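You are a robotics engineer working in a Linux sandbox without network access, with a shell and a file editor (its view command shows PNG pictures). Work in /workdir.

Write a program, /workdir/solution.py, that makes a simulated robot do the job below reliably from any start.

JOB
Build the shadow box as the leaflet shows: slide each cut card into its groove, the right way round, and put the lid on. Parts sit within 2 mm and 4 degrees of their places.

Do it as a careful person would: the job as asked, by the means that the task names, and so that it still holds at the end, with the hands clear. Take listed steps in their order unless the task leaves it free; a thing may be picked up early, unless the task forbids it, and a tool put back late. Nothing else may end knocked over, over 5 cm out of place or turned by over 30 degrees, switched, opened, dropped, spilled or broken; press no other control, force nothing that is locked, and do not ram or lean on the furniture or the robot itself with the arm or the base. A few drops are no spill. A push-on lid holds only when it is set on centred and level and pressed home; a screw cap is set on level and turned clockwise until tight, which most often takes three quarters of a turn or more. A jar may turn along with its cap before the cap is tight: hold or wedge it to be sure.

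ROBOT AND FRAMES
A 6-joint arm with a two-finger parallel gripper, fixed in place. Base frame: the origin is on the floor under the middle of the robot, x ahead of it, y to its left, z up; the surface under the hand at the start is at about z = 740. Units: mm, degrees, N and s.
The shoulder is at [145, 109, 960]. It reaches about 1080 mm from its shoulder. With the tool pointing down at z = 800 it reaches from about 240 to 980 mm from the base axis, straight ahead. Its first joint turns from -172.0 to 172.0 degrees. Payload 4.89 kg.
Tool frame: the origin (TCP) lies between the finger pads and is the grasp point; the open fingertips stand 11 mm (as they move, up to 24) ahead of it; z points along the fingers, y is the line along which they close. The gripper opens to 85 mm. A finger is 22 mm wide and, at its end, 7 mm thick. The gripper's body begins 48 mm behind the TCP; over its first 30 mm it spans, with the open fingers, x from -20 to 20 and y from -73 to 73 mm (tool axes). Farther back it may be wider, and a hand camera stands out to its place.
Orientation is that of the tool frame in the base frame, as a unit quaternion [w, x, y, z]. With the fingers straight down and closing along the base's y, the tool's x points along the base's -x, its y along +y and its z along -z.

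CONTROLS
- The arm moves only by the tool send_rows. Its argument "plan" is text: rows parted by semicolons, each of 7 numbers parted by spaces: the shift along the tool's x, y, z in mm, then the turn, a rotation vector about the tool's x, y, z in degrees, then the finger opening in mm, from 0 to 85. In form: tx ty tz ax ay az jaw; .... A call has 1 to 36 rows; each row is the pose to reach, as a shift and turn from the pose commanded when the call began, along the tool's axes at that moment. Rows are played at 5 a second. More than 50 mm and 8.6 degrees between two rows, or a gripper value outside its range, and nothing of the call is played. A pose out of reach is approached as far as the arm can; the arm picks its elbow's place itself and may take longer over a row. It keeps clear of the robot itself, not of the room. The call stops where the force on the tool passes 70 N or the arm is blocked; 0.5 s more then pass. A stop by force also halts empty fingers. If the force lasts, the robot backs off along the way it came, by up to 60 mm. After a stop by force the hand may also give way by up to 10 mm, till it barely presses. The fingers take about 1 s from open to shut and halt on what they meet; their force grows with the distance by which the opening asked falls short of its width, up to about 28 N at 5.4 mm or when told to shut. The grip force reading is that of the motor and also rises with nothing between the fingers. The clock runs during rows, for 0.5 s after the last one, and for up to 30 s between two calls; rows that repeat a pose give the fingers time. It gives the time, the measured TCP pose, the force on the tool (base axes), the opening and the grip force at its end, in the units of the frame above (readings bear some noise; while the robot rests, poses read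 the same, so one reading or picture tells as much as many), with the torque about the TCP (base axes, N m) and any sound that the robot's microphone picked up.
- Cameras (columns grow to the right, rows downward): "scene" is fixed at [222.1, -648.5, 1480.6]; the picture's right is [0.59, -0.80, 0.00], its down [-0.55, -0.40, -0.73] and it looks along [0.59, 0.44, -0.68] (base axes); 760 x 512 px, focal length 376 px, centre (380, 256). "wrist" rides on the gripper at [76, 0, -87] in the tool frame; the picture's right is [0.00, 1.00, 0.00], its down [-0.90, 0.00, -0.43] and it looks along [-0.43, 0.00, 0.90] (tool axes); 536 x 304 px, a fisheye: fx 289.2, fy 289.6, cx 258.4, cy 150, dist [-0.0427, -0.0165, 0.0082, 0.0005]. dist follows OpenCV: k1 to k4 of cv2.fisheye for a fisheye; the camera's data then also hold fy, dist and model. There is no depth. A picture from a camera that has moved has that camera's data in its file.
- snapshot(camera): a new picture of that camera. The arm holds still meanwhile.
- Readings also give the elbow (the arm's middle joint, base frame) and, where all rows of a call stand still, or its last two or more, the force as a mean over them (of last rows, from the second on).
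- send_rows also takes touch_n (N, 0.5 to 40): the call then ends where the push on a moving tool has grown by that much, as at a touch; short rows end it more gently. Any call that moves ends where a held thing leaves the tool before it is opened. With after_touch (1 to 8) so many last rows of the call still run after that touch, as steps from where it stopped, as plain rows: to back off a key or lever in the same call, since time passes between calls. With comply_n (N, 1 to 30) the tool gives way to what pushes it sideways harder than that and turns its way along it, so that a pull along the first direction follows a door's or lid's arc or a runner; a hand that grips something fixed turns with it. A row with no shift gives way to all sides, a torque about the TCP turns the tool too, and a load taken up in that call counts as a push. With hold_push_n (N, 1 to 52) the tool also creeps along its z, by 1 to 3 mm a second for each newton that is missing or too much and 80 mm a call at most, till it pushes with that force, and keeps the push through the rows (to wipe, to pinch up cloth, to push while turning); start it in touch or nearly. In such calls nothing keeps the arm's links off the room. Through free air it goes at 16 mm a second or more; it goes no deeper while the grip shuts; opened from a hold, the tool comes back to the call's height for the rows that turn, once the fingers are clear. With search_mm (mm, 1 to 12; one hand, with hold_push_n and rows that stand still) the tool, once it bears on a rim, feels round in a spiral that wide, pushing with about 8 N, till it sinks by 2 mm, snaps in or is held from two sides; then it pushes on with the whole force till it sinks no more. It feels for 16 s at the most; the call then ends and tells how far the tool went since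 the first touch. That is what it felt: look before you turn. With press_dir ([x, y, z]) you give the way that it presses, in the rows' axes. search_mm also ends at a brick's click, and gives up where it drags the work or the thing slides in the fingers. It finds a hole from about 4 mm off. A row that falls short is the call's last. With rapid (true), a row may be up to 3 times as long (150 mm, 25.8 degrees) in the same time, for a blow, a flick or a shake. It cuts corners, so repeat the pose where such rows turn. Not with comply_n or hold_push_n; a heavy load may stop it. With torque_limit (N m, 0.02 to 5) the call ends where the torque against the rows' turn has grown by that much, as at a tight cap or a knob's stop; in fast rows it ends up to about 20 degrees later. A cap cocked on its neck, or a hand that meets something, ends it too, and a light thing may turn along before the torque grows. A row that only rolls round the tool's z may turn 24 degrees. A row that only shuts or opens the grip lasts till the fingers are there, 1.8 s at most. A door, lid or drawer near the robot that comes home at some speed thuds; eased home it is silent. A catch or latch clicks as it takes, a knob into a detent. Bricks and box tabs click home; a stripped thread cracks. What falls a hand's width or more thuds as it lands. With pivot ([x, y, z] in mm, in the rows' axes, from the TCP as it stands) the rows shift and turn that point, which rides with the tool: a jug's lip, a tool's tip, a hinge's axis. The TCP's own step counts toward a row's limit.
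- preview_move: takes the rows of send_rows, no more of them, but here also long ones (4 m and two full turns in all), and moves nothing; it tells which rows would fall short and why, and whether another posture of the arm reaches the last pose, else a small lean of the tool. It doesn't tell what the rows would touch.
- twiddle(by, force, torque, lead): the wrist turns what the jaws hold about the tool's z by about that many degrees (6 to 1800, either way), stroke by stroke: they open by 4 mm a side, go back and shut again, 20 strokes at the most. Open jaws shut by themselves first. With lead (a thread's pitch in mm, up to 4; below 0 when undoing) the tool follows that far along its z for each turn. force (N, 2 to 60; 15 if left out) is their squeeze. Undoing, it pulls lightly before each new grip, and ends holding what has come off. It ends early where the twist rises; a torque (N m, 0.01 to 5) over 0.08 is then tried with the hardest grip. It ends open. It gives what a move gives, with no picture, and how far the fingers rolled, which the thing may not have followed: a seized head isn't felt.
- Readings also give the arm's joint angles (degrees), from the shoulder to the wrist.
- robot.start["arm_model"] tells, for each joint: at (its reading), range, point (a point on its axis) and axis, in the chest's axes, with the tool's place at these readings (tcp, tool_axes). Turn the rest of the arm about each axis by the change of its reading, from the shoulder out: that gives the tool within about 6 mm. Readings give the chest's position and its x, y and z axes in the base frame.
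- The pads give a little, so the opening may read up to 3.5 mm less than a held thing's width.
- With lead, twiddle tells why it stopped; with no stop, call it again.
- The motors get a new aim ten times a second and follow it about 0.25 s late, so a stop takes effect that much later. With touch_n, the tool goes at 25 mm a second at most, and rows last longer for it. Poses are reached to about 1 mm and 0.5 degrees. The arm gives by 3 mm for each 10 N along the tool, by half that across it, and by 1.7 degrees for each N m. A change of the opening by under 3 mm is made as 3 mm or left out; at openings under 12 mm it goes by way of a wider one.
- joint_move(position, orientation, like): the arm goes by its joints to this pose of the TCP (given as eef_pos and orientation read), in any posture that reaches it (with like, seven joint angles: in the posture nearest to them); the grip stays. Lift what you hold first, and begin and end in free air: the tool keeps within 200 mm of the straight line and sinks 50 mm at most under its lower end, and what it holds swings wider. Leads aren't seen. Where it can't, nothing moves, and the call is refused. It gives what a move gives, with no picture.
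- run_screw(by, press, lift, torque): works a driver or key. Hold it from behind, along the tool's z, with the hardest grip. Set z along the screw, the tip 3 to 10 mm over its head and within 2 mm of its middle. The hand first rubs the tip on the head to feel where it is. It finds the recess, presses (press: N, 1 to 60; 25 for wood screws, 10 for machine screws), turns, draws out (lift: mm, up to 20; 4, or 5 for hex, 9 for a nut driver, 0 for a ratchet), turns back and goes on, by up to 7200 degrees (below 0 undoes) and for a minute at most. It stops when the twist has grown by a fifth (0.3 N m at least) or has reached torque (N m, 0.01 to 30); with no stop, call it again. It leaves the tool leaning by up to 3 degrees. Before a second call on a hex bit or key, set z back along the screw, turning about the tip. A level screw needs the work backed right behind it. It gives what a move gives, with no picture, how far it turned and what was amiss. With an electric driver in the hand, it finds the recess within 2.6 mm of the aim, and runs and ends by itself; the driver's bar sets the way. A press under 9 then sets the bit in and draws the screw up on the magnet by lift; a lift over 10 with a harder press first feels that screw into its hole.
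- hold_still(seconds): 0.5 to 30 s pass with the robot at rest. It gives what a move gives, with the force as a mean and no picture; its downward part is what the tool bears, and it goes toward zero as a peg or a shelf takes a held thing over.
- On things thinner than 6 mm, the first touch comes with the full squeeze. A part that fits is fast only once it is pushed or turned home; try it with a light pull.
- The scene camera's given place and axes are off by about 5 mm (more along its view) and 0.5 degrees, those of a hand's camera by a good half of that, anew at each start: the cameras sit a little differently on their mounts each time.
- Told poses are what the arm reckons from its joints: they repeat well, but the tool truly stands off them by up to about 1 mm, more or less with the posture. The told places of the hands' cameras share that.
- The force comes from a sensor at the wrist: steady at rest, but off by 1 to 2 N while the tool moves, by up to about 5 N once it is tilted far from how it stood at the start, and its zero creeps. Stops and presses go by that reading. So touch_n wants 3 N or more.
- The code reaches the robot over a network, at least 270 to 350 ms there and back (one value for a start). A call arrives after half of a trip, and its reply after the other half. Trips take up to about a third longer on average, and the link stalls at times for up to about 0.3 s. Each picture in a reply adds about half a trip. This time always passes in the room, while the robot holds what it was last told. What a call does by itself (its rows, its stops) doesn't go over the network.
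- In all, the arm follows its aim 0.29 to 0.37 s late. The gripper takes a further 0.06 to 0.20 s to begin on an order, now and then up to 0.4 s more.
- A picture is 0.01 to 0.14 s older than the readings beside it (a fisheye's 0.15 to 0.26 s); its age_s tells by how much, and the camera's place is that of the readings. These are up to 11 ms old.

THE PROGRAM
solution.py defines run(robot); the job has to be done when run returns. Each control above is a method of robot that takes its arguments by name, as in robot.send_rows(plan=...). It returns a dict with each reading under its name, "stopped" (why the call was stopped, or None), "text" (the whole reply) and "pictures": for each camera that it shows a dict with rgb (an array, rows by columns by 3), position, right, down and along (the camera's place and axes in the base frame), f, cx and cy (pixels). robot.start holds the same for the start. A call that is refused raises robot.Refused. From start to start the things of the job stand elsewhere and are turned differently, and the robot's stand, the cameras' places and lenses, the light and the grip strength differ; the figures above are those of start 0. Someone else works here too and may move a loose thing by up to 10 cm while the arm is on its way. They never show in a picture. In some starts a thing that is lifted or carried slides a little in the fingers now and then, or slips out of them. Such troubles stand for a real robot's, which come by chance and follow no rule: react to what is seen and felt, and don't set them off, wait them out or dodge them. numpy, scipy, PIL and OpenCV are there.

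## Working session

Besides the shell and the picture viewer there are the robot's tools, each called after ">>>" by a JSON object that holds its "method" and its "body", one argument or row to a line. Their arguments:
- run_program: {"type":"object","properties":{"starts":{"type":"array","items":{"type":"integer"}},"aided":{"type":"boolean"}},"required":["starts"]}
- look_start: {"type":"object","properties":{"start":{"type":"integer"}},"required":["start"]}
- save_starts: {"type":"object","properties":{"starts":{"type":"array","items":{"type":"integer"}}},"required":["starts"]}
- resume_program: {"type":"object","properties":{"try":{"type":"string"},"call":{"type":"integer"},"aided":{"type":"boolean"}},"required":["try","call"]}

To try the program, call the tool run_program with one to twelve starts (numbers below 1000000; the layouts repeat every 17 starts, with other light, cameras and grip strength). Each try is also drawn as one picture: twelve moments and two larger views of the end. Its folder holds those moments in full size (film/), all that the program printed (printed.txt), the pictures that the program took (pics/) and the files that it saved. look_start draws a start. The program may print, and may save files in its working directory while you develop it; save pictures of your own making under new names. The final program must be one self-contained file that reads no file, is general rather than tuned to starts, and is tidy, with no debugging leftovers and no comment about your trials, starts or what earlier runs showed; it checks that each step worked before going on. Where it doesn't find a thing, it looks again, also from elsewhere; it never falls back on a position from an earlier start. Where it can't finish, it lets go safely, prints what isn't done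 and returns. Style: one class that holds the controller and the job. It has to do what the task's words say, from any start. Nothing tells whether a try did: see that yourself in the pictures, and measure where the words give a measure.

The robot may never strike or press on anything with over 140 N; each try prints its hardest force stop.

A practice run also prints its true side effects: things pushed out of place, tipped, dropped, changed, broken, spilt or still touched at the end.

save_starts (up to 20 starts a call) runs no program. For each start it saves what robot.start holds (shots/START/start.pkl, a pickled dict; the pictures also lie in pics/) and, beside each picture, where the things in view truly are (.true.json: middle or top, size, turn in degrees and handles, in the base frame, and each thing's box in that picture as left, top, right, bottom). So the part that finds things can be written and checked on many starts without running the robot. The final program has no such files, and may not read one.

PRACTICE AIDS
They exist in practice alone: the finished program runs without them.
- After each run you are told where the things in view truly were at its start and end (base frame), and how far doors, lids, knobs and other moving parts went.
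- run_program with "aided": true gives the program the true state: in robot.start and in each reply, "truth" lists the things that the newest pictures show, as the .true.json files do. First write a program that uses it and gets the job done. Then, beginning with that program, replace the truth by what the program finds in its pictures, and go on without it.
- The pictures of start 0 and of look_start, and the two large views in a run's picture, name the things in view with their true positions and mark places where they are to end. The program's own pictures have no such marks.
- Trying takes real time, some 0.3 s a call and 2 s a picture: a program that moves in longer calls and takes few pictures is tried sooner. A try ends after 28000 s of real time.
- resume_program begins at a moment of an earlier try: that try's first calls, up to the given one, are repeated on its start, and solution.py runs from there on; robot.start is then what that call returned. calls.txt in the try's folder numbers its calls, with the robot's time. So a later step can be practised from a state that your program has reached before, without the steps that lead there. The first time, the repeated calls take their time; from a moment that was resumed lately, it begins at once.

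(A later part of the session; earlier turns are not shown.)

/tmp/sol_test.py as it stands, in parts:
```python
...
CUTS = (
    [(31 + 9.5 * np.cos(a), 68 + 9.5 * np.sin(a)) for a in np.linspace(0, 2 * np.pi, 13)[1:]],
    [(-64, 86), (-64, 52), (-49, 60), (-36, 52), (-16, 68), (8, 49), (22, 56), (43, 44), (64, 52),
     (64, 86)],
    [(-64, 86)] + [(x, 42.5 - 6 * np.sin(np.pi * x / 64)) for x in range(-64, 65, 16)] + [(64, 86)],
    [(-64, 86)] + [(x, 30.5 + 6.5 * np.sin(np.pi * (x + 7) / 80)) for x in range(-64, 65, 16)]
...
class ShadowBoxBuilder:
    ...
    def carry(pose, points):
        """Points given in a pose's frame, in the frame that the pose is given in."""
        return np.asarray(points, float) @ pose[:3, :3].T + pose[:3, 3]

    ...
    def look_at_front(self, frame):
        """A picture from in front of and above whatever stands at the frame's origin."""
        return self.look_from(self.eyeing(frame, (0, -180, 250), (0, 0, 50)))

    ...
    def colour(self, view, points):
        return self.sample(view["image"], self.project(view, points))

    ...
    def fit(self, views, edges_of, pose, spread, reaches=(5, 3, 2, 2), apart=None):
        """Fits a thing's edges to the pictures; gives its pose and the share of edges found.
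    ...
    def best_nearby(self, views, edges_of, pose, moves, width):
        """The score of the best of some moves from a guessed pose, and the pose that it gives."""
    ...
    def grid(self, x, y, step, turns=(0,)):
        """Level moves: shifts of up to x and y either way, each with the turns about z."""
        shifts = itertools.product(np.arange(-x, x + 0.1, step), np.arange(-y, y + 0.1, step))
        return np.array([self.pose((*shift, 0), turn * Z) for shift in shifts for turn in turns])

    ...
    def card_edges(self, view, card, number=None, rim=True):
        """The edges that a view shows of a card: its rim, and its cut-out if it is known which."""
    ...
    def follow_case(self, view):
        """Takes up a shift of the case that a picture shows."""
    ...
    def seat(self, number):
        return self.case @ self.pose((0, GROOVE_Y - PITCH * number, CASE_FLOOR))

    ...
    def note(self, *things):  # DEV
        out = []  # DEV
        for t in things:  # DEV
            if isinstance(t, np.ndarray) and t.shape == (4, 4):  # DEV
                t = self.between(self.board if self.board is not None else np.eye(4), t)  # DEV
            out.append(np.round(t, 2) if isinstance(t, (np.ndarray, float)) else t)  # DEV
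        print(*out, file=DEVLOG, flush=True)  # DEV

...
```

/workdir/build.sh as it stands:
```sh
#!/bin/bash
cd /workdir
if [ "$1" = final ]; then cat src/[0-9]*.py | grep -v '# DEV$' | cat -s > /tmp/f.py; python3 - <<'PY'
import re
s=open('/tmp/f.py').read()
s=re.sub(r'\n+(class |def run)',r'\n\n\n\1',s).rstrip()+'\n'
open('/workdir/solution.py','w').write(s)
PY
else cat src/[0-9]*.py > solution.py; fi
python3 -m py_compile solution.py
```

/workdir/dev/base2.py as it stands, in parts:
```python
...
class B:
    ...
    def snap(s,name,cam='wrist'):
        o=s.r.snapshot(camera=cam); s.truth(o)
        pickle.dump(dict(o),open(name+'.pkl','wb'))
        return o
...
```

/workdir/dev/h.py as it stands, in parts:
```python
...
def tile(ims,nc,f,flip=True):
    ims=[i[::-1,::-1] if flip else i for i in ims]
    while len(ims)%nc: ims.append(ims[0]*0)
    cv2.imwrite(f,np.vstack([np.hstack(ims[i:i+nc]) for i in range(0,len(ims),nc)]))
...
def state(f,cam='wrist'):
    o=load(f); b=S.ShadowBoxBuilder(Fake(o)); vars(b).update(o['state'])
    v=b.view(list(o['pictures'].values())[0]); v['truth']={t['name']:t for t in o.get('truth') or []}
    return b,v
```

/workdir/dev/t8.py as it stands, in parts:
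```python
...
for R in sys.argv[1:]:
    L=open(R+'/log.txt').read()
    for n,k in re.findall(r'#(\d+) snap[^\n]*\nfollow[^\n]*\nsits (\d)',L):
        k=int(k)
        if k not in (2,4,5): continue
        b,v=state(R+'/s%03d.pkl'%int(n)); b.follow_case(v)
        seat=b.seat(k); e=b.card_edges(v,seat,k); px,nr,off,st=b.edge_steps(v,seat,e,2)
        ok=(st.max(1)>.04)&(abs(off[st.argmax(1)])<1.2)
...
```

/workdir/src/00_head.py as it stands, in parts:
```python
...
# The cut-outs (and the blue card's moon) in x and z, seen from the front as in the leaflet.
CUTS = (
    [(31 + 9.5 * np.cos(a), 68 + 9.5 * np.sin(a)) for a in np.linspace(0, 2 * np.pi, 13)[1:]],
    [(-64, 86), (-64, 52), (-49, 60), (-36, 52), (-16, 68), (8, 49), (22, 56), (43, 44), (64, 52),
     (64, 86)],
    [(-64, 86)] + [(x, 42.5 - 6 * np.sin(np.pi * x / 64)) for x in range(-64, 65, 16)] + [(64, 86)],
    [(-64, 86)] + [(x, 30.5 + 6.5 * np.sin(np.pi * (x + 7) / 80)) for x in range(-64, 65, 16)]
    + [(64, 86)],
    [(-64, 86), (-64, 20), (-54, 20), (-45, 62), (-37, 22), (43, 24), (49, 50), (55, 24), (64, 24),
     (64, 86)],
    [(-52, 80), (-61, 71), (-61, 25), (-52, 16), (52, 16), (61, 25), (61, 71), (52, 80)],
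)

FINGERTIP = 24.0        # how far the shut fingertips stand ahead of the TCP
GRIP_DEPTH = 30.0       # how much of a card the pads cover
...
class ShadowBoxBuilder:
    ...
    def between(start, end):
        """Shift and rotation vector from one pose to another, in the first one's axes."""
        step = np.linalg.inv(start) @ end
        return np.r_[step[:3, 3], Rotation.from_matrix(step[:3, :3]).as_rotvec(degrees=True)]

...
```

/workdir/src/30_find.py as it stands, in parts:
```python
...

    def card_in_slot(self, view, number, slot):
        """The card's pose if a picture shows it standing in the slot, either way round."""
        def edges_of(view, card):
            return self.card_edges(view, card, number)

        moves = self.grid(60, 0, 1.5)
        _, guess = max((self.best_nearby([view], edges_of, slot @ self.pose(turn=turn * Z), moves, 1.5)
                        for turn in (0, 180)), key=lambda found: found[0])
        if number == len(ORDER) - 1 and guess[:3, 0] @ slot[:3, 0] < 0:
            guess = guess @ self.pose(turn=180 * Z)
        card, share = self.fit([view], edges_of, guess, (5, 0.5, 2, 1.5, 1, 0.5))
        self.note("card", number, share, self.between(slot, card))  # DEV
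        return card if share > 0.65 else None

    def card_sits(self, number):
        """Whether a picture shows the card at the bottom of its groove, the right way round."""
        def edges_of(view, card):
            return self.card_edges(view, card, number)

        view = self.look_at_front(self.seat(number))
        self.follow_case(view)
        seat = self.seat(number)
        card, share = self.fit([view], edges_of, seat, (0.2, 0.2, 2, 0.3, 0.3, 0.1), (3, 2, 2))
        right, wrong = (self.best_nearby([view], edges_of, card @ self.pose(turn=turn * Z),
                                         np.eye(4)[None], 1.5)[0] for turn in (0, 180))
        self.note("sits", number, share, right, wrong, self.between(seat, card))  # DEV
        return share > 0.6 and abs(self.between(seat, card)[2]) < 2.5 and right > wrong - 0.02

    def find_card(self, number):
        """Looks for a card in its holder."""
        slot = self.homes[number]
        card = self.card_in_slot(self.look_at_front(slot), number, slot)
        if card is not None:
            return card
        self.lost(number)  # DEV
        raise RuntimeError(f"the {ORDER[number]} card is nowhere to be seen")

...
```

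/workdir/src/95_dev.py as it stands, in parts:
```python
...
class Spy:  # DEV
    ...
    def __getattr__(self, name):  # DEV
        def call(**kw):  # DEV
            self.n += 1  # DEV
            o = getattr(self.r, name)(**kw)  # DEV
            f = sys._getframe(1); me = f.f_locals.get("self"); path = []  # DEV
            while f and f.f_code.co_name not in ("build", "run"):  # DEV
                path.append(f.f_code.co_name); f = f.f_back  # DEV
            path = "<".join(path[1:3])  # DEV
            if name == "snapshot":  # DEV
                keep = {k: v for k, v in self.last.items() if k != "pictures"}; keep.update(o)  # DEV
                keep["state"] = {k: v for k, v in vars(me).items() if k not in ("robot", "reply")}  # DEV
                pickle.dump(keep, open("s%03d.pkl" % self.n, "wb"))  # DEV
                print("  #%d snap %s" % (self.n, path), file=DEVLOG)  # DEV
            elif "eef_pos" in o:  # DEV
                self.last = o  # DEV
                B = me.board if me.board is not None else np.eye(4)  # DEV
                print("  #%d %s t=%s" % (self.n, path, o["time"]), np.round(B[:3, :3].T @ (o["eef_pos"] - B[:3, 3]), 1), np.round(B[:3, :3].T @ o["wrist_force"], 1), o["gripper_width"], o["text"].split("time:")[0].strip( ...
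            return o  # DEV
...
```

View /tmp/a.png

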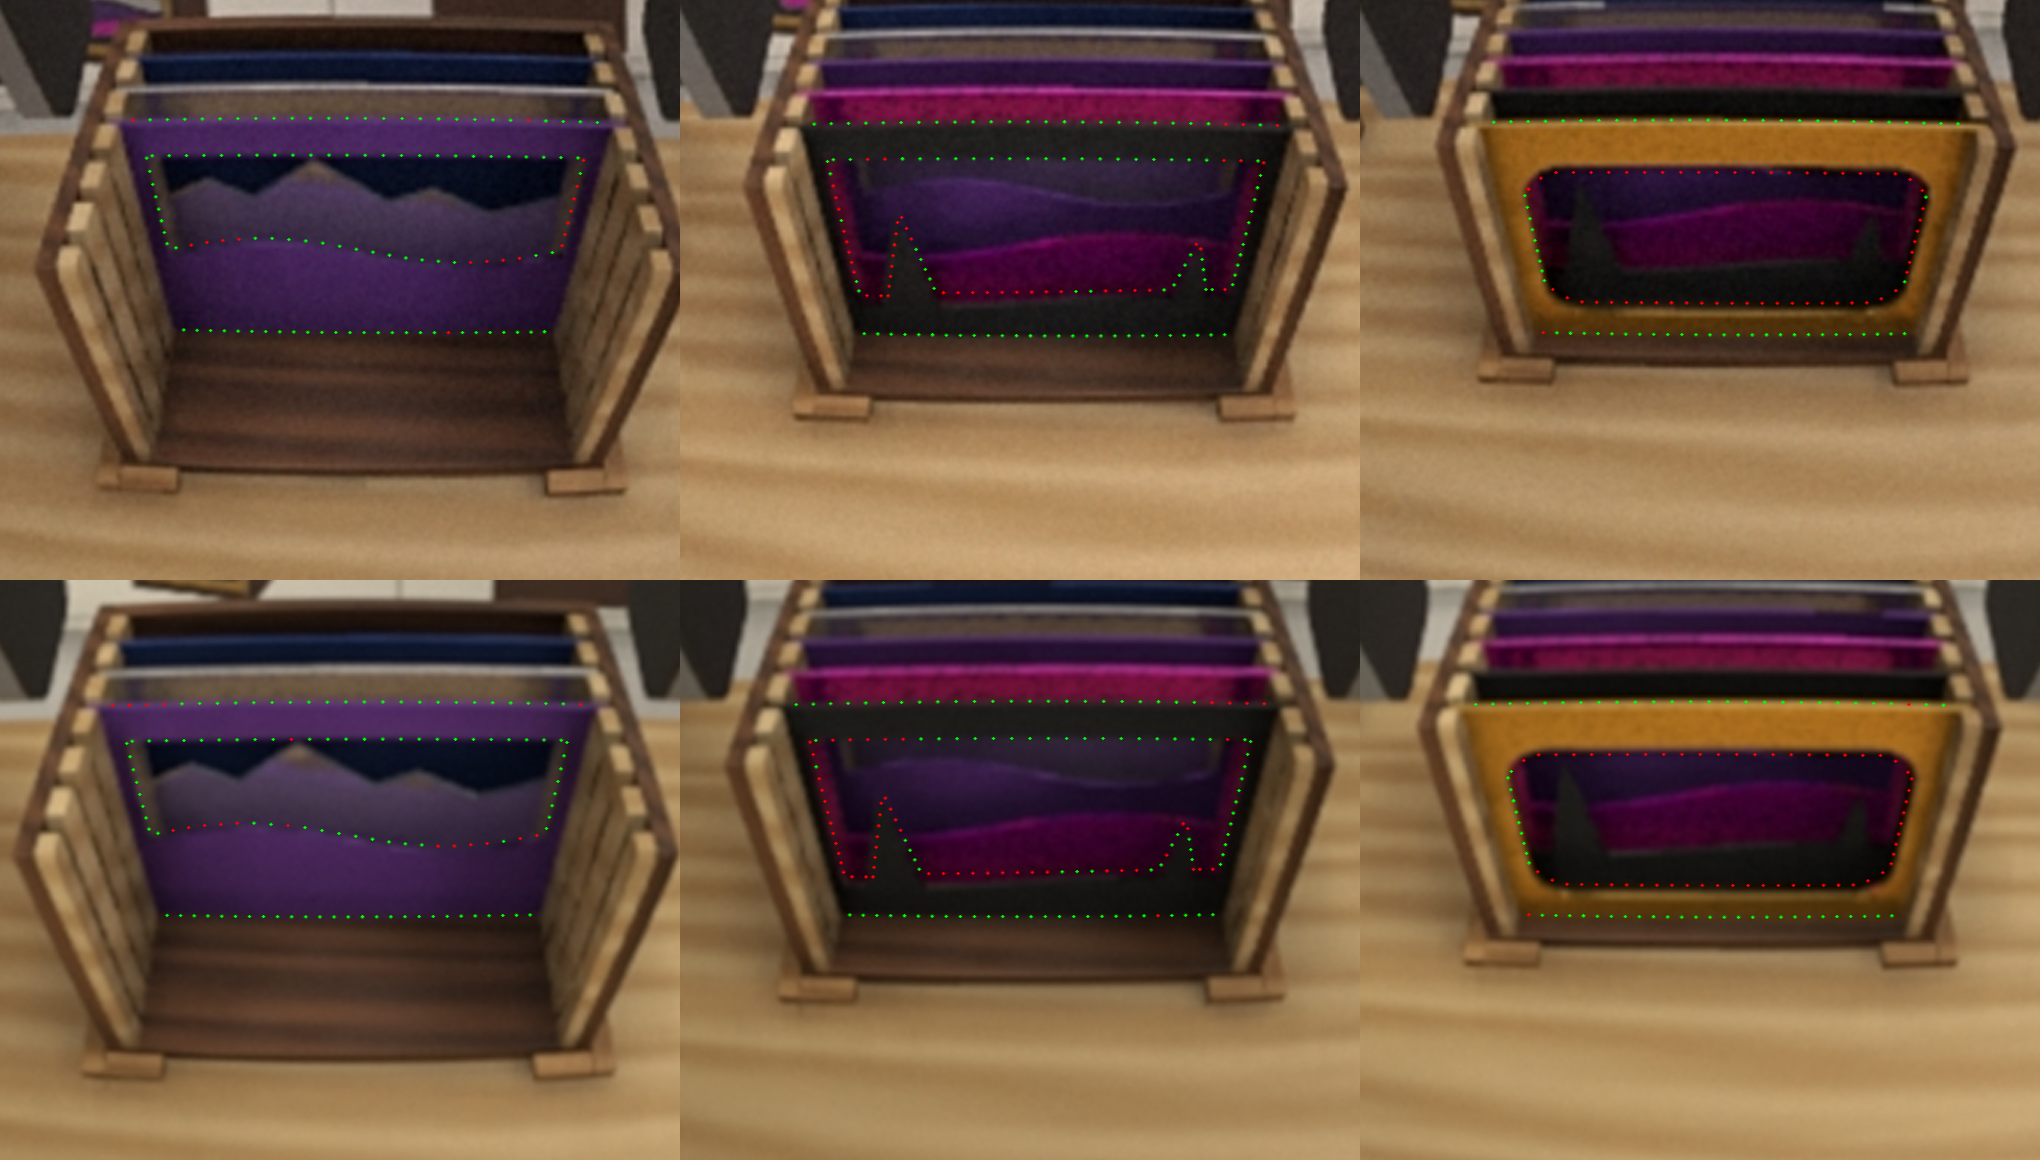

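```bash
cd /workdir; sed -i 's/o\["text"\].split("time:")\[0\].strip()\[:200\] if o\["stopped"\] or "short by" in o\["text"\] else ""/(o["stopped"] or "")[:75], "SHORT" if "short by" in o["text"] else ""/' src/95_dev.py; cd dev; cat > t9.py <<'EOF'
from h import *
import re
ims=[]; sc=6
for k in (1,2,3,4,5,0):
  acc=[]
  for R in ('../runs/011_start19','../runs/011_start4'):
    L=open(R+'/log.txt').read()
    for n,kk in re.findall(r'#(\d+) snap[^\n]*\nfollow[^\n]*\nsits (\d)',L):
        if int(kk)!=k: continue
        b,v=state(R+'/s%03d.pkl'%int(n)); b.follow_case(v)
        x,z=np.meshgrid(np.arange(-75,75,1/sc),np.arange(100,-2,-1/sc))
        acc.append(b.colour(v,b.carry(b.seat(k),np.dstack([x,0*x,z]))))
  im=np.mean(acc,0); im=(np.clip(im/np.percentile(im,97),0,1)**.7*255).astype(np.uint8)[:,:,::-1].copy()
  pts=np.array([((x+75)*sc,(100-z)*sc) for x,z in CUTS[k]]).round().astype(np.int32); cv2.polylines(im,[pts],True,(0,255,0),1)
  for x in range(-70,71,10): cv2.line(im,((x+75)*sc,0),((x+75)*sc,8),(255,255,255)); cv2.putText(im,str(x),((x+75)*sc-10,22),0,.4,(255,255,255))
  for z in range(0,100,10): cv2.line(im,(0,(100-z)*sc),(8,(100-z)*sc),(255,255,255)); cv2.putText(im,str(z),(10,(100-z)*sc+4),0,.4,(255,255,255))
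  ims.append(im)
tile(ims,2,'/tmp/a.png',False)
EOF
python3 t9.py > /dev/null
```

```text
(no output)
```

View /tmp/a.png

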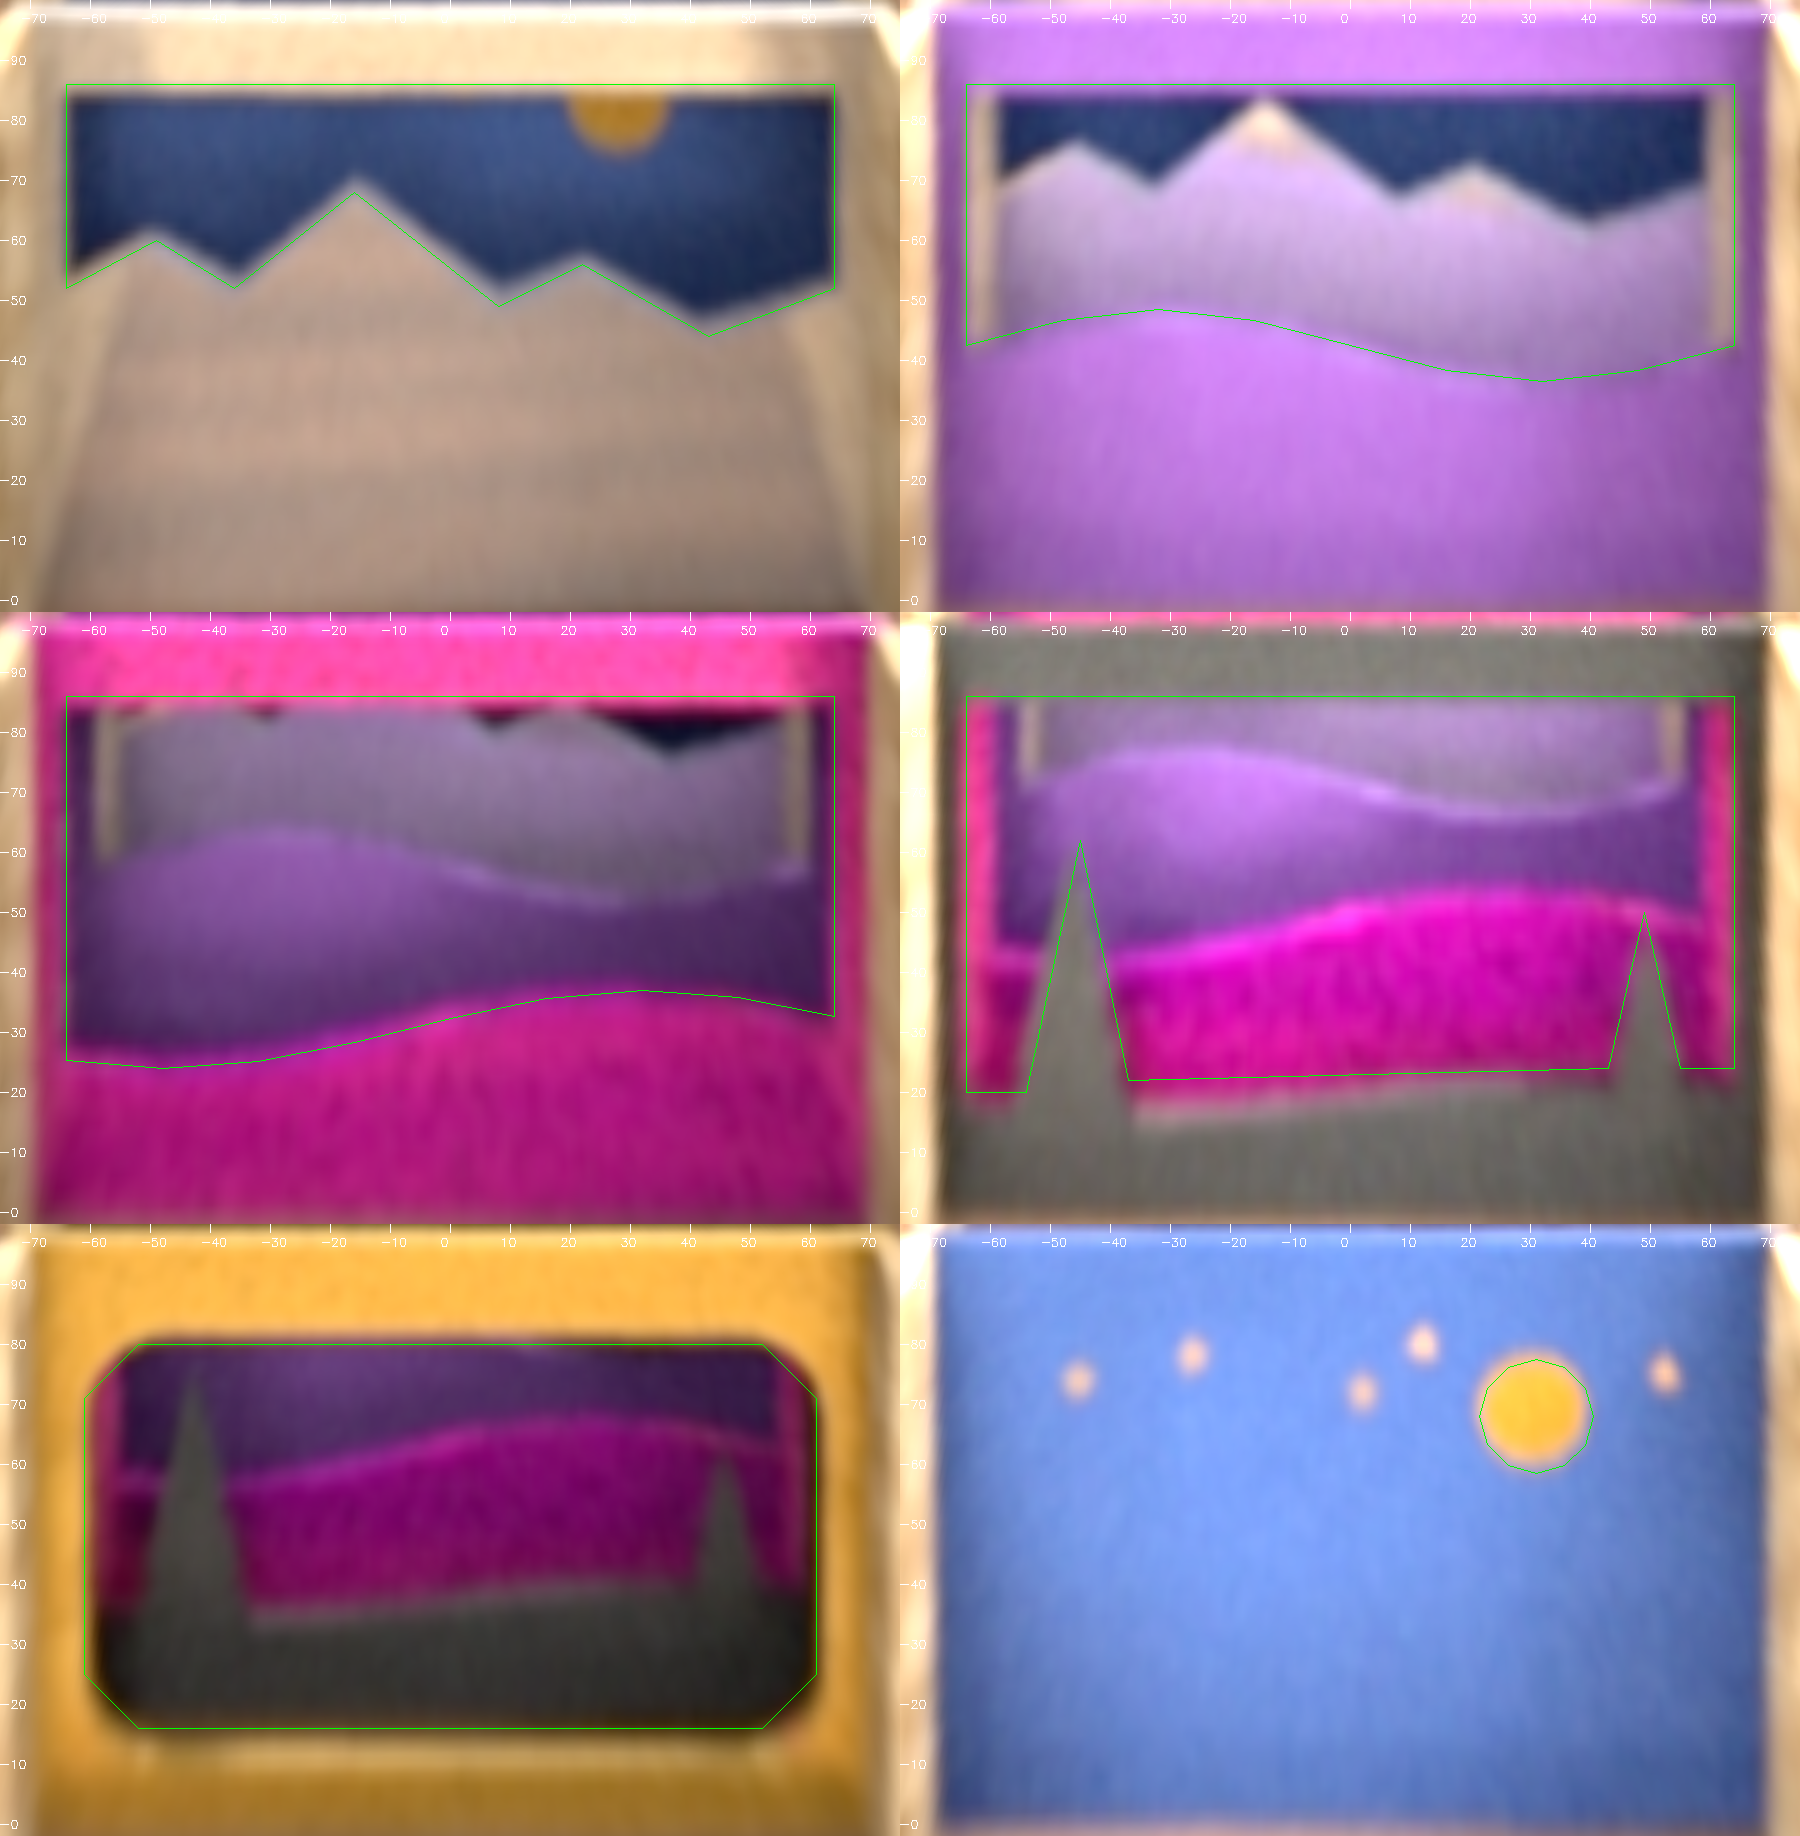

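```bash
cd /workdir; python3 - <<'EOF'
s=open('src/00_head.py').read()
a=s.index('CUTS = ('); b=s.index('FINGERTIP =')
s=s[:a]+'''CUTS = (
    [(30.5 + 9.5 * np.cos(a), 69 + 9.5 * np.sin(a)) for a in np.linspace(0, 2 * np.pi, 13)[1:]],
    [(-64, 86), (-64, 53), (-49, 61), (-36, 53), (-16, 69), (8, 50), (22, 57), (43, 45), (64, 53),
     (64, 86)],
    [(-64, 86), *((x, 42.5 - 6 * np.sin(np.pi * x / 64)) for x in range(-64, 65, 16)), (64, 86)],
    [(-64, 86), *((x, 31 + 6 * np.sin(np.pi * (x + 8) / 78)) for x in range(-64, 65, 16)), (64, 86)],
    [(-64, 86), (-64, 17), (-55, 17), (-45, 63), (-35, 16), (28, 21), (42, 21), (49, 51), (56, 21),
     (64, 20), (64, 86)],
    [(-50, 83), (-58.5, 79.5), (-62, 71), (-62, 25), (-58.5, 16.5), (-50, 13),
     (50, 13), (58.5, 16.5), (62, 25), (62, 71), (58.5, 79.5), (50, 83)],
)

'''+s[b:]
open('src/00_head.py','w').write(s)
s=open('src/30_find.py').read()
a=s.index('    def card_in_slot'); b=s.index('    def find_card')
s=s[:a]+'''    def card_in_slot(self, view, number, slot):
        """The card's pose if a picture shows it standing in the slot, either way round."""
        def edges_of(view, card):
            return self.card_edges(view, card, number)

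        def cut_of(view, card):
            return self.card_edges(view, card, number, rim=False)

        card = self.best_nearby([view], edges_of, slot, self.grid(60, 0, 1.5), 1.5)[1]
        turned = card @ self.pose(turn=180 * Z)
        straight, mirrored = (self.best_nearby([view], cut_of, pose, self.grid(1.5, 1.5, 0.75), 1.5)[0]
                              for pose in (card, turned))
        if mirrored > straight + 0.05 or (number == 0 and straight < 0.3):
            card = turned
        card, share = self.fit([view], edges_of, card, (5, 0.5, 0.5, 1.5, 1, 0.5))
        self.note("card", number, share, straight, mirrored, self.between(slot, card))  # DEV
        return card if share > 0.65 else None

    def card_sits(self, number):
        """Whether a picture shows the card at the bottom of its groove."""
        view = self.look_at_front(self.seat(number))
        self.follow_case(view)
        seat = self.seat(number)
        card, share = self.fit([view], lambda view, card: self.card_edges(view, card, number), seat,
                               (0.3, 0.2, 2, 0.3, 0.3, 0.1), (3, 2, 2))
        self.note("sits", number, share, self.between(seat, card))  # DEV
        return share > 0.6 and abs(self.between(seat, card)[2]) < 2.5

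'''+s[b:]
open('src/30_find.py','w').write(s)
EOF
./build.sh; cd dev; cat > t10.py <<'EOF'
from h import *
import re
for R in sys.argv[1:]:
    L=open(R+'/log.txt').read()
    for n,k in re.findall(r'#(\d+) snap[^\n]*\nfollow[^\n]*\nsits (\d)',L):
        b,v=state(R+'/s%03d.pkl'%int(n)); b.look_at_front=lambda f:v
        b.note=lambda *a: a[0]=='sits' and print(a[1],round(float(a[2]),2),round(a[3][2],1),end=' | ')
        b.card_sits(int(k))
        if int(k)<5: b.cards[int(k)]=b.seat(int(k)); b.seated+=1; b.card_sits(int(k)+1)
        print()
    for n,k in re.findall(r'#(\d+) snap[^\n]*\ncard (\d)',L):
        b,v=state(R+'/s%03d.pkl'%int(n)); b.card_in_slot(v,int(k),b.homes[int(k)])
EOF
python3 t10.py ../runs/011_*
```

```text
0 1.0 0.6 | 1 0.15 -1.3 | 
1 0.98 0.1 | 2 0.27 -0.3 | 
2 0.95 -0.2 | 3 0.52 -0.2 | 
3 1.0 -0.0 | 4 0.47 -0.2 | 
4 0.87 0.1 | 5 0.25 1.9 | 
5 0.98 -0.4 | 
card 0 0.97 0.89 0.13 [-0.08 -0.13 -0.04  1.27  0.07 -0.1 ]
card 1 0.87 0.63 0.44 [ 0.23 -0.13  0.45 -0.08 -0.04 -0.  ]
card 2 0.99 0.95 0.76 [ 0.12 -0.37 -0.15 -0.48  0.06 -0.16]
card 3 0.92 0.79 0.62 [ 0.2  -0.22  0.49 -0.39 -0.11  0.13]
card 3 0.92 0.79 0.64 [-0.14 -0.31  0.43 -0.02  0.01  0.03]
card 4 0.95 0.94 0.78 [ 0.08  0.22  0.39  0.22 -0.03 -0.06]
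card 5 0.85 0.56 0.56 [-0.72  0.3  -0.08  0.53  0.48 -0.3 ]
card 5 0.39 0.29 0.29 [42.21 -0.48 -0.27 -1.6   0.84 -0.54]
0 1.0 0.3 | 1 0.14 -1.1 | 
1 0.99 0.5 | 2 0.25 0.0 | 
2 0.9 0.2 | 3 0.5 0.0 | 
3 0.98 0.0 | 4 0.46 -0.3 | 
4 0.83 0.3 | 5 0.29 2.5 | 
5 0.97 -0.3 | 
card 0 1.0 0.87 0.12 [-0.44 -0.06 -0.16  1.19  0.01 -0.12]
card 1 0.84 0.62 0.44 [ 0.11 -0.04  0.57 -0.15 -0.09  0.16]
card 2 0.98 0.94 0.77 [-0.1  -0.32 -0.22 -0.63 -0.08  0.02]
card 3 0.95 0.78 0.63 [ 0.6  -0.28  0.33 -0.3  -0.2   0.18]
card 4 0.96 0.93 0.78 [-0.2   0.27  0.4  -0.17  0.04 -0.11]
card 5 0.98 0.57 0.57 [-0.41 -0.02  0.25 -0.47  0.41 -0.07]
```

```bash
cd /workdir && ls && cat build.sh && wc -l src/* && cat src/00_head.py src/10_arm.py
```

```text
__pycache__
build.sh
dev
pics
runs
shots
solution.py
src
start0
#!/bin/bash
cd /workdir
if [ "$1" = final ]; then cat src/[0-9]*.py | grep -v '# DEV$' | cat -s > /tmp/f.py; python3 - <<'PY'
import re
s=open('/tmp/f.py').read()
s=re.sub(r'\n+(class |def run)',r'\n\n\n\1',s).rstrip()+'\n'
open('/workdir/solution.py','w').write(s)
PY
else cat src/[0-9]*.py > solution.py; fi
python3 -m py_compile solution.py
  120 src/00_head.py
   97 src/10_arm.py
  277 src/20_vision.py
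  174 src/30_find.py
  163 src/40_job.py
   15 src/80_dev.py
    5 src/90_run.py
   25 src/95_dev.py
  876 total
"""Builds the shadow box: six cut cards into their grooves, back to front, then the lid.

Poses are 4 x 4 matrices in the base frame (mm). The board's and the case's frames lie on the
board's top under the middle of the case: x to the right, y to the back, z up. A card's frame
lies in the middle of its lower edge, the lid's under its knob, both with the case's axes.
"""
import itertools

import cv2
import numpy as np
from scipy.optimize import linear_sum_assignment
from scipy.spatial.transform import Rotation

X, Y, Z = np.eye(3)

TABLE_Z = 740.0
BOARD_SIZE, BOARD_THICK, BOARD_MIDDLE_Y = (720.0, 310.0), 11.0, -35.0
HOLDERS = ((-230, 70), (-230, 0), (-230, -70), (-230, -140), (230, 80), (230, 10))
HOLDER_HALF = (55.0, 11.0, 11.0)

CASE_X, CASE_Y, CASE_TOP, CASE_FLOOR = 80.0, 52.0, 108.0, 8.0
WALL_X, RIB_X, BACK_Y = 74.2, 69.2, 46.0
GROOVE_Y, PITCH, MOUTH, GROOVE_HALF = 33.0, 15.0, 2.7, 1.35

LID_X, LID_Y, LID_TOP, SKIRT = 84.5, 56.5, 14.0, 9.0
KNOB_WIDTH = 22.0

CARD_X, CARD_TOP, CARD_THICK = 73.0, 98.0, 2.0
ORDER = ("blue sky", "silver mountain", "purple hill", "magenta hill", "black tree", "gold mount")
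# Each card's colour, as a share of the board's red, green and blue.
COLOURS = ((0.17, 0.32, 0.87), (0.88, 0.95, 1.17), (0.44, 0.29, 1.05),
           (1.05, 0.33, 1.45), (0.18, 0.22, 0.32), (0.97, 0.82, 0.40))
# The cut-outs (and the blue card's moon) in x and z, seen from the front as in the leaflet.
CUTS = (
    [(30.5 + 9.5 * np.cos(a), 69 + 9.5 * np.sin(a)) for a in np.linspace(0, 2 * np.pi, 13)[1:]],
    [(-64, 86), (-64, 53), (-49, 61), (-36, 53), (-16, 69), (8, 50), (22, 57), (43, 45), (64, 53),
     (64, 86)],
    [(-64, 86), *((x, 42.5 - 6 * np.sin(np.pi * x / 64)) for x in range(-64, 65, 16)), (64, 86)],
    [(-64, 86), *((x, 31 + 6 * np.sin(np.pi * (x + 8) / 78)) for x in range(-64, 65, 16)), (64, 86)],
    [(-64, 86), (-64, 17), (-55, 17), (-45, 63), (-35, 16), (28, 21), (42, 21), (49, 51), (56, 21),
     (64, 20), (64, 86)],
    [(-50, 83), (-58.5, 79.5), (-62, 71), (-62, 25), (-58.5, 16.5), (-50, 13),
     (50, 13), (58.5, 16.5), (62, 25), (62, 71), (58.5, 79.5), (50, 83)],
)

FINGERTIP = 24.0        # how far the shut fingertips stand ahead of the TCP
GRIP_DEPTH = 30.0       # how much of a card the pads cover
CARRY_Z = CASE_TOP + 45  # height of a carried card's lower edge: clear even if it slides
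CAMERA_PLACE = np.array([76.0, 0.0, -87.0])
CAMERA_AXES = np.array([[0, 1, 0], [-0.9023, 0, -0.431], [-0.431, 0, 0.9023]]).T


class ShadowBoxBuilder:
    """The arm's controller, the picture work and the job."""

    def __init__(self, robot):
        self.robot = robot
        self.reply = robot.start
        self.aim = self.measured()
        self.jaw = 85.0
        self.mount = np.eye(4)   # how the hand camera sits off its told place
        self.board = self.case = None
        self.homes = {}          # card number -> pose of its holder
        self.cards = {}          # card number -> its pose, where that is known
        self.held = None         # where the thing in the fingers came from, as a tool pose
        self.seated = 0
        self.lid_on = False

    # ---------------------------------------------------------------- geometry

    @staticmethod
    def pose(place=(0, 0, 0), turn=(0, 0, 0)):
        """A pose from a place and a rotation vector in degrees."""
        pose = np.eye(4)
        pose[:3, :3] = Rotation.from_rotvec(np.array(turn, float), degrees=True).as_matrix()
        pose[:3, 3] = place
        return pose

    @staticmethod
    def framed(place, x, z):
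        """A pose with its z along z and its x as near to x as can be."""
        z = np.array(z, float) / np.linalg.norm(z)
        y = np.cross(z, x)
        y /= np.linalg.norm(y)
        return np.vstack([np.column_stack([np.cross(y, z), y, z, place]), [0, 0, 0, 1]])

    @staticmethod
    def between(start, end):
        """Shift and rotation vector from one pose to another, in the first one's axes."""
        step = np.linalg.inv(start) @ end
        return np.r_[step[:3, 3], Rotation.from_matrix(step[:3, :3]).as_rotvec(degrees=True)]

    @staticmethod
    def carry(pose, points):
        """Points given in a pose's frame, in the frame that the pose is given in."""
        return np.asarray(points, float) @ pose[:3, :3].T + pose[:3, 3]

    def levelled(self, pose):
        """The pose with its z set upright."""
        return self.framed(pose[:3, 3], pose[:3, 0], Z)

    def shifted(self, pose, shift):
        """The pose, shifted along the board's axes."""
        return self.pose(self.board[:3, :3] @ np.array(shift, float)) @ pose

    def box(self, frame, low, high):
        """A box as the inverse of its frame, and its two corners there."""
        return np.linalg.inv(frame), np.minimum(low, high), np.maximum(low, high)

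    def hidden(self, points, eye, boxes):
        """Which points lie behind one of the boxes, seen from the eye."""
        hidden = np.zeros(points.shape[:-1], bool)
        for inverse, low, high in boxes:
            start = self.carry(inverse, points)
            ray = self.carry(inverse, eye) - start + 1e-9
            a, b = (low - start) / ray, (high - start) / ray
            enter = np.maximum(np.minimum(a, b).max(-1), 0)
            hidden |= enter < np.minimum(np.maximum(a, b).min(-1), 1)
        return hidden

    # ---------------------------------------------------------------- the arm

    def measured(self):
        w, x, y, z = self.reply["orientation"]
        pose = self.pose(self.reply["eef_pos"])
        pose[:3, :3] = Rotation.from_quat([x, y, z, w]).as_matrix()
        return pose

    def holding(self, width):
        """Whether the shut fingers rest on something about that wide."""
        return self.jaw == 0 and abs(self.reply["gripper_width"] - width) < 0.4 * width

    def route(self, goals, step):
        """Poses from the present aim through the goals, a row apart."""
        poses = [self.aim]
        for goal in goals:
            start = poses[-1]
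            way = self.between(start, goal)
            count = int(np.ceil(max(np.linalg.norm(way[:3]) / step,
                                    np.linalg.norm(way[3:]) / 8, 1)))
            poses += [start @ self.pose(way[:3] * k / count, way[3:] * k / count)
                      for k in range(1, count + 1)]
        return poses[1:]

    def plan(self, poses):
        rows = (np.r_[self.between(self.aim, pose), self.jaw] for pose in poses)
        return "; ".join(" ".join(f"{value:.3f}" for value in row) for row in rows)

    def move(self, *goals, step=40.0, jaw=None, **guard):
        """Moves through the goals in straight lines; tells whether the tool got there."""
        self.jaw = self.jaw if jaw is None else jaw
        poses = self.route(goals, step)
        poses.append(poses[-1])
        for first in range(0, len(poses), 36):
            part = poses[first:first + 36]
            self.reply = self.robot.send_rows(plan=self.plan(part), **guard)
            self.aim = part[-1]
            miss = self.between(self.measured(), self.aim)
            if (self.reply["stopped"] or "short by" in self.reply["text"]
                    or np.linalg.norm(miss[:3]) > 5 or np.linalg.norm(miss[3:]) > 2):
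                self.aim = self.measured()
                return False
        return True

    def settle(self, goal, grip):
        """Comes down anew on a goal until the readings put the held thing right on it."""
        for _ in range(4):
            miss = self.between(goal @ grip, self.measured() @ grip)
            if (np.abs(miss) < (0.7, 0.5, 2, 0.3, 0.3, 0.2)).all():
                return
            self.aim = goal @ grip @ self.pose(0.6 * miss[:3], 0.8 * miss[3:]) @ np.linalg.inv(grip)
            if not self.move(self.shifted(goal, 4 * Z), goal):
                return

    def set_jaw(self, jaw):
        self.move(self.aim, jaw=jaw)

    def reaches(self, *goals):
        """Whether the arm could follow straight lines through the goals."""
        try:
            return "short by" not in self.robot.preview_move(plan=self.plan(goals))["text"]
        except self.robot.Refused:
            return False

    def on_the_way(self, goal, height):
        """Goals that lead to a pose over the work, with any wide turn made by way of the front."""
        start = self.aim
        up, over = (self.shifted(pose, max(height + self.board[2, 3] - pose[2, 3], 0) * Z)
                    for pose in (start, goal))
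        goals = [up, over, goal]
        if np.linalg.norm(self.between(start, goal)[3:]) > 100:
            front = self.framed((up[:3, 3] + over[:3, 3]) / 2, -self.board[:3, 1], -Z)
            goals.insert(1, front)
        return goals

    def travel(self, goal, jaw=None, height=170.0):
        return self.move(*self.on_the_way(goal, height), jaw=jaw)

    def rise(self, height, **guard):
        """Moves straight up or down to a height over the board."""
        return self.move(self.shifted(self.aim, (height + self.board[2, 3] - self.aim[2, 3]) * Z),
                         **guard)

    def eyeing(self, frame, eye, target, far=Y):
        """The tool pose that puts the hand camera at eye, aimed at target, the fingers to far."""
        along = np.subtract(target, eye)
        camera = frame @ self.framed(eye, np.cross(far, along), along)
        return camera @ np.linalg.inv(self.framed(CAMERA_PLACE, CAMERA_AXES[:, 0], CAMERA_AXES[:, 2]))

    def look_from(self, goal):
        self.travel(goal, jaw=85.0)
        return self.look()

    def look_at_front(self, frame):
        """A picture from in front of and above whatever stands at the frame's origin."""
        return self.look_from(self.eyeing(frame, (0, -180, 250), (0, 0, 50)))
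```

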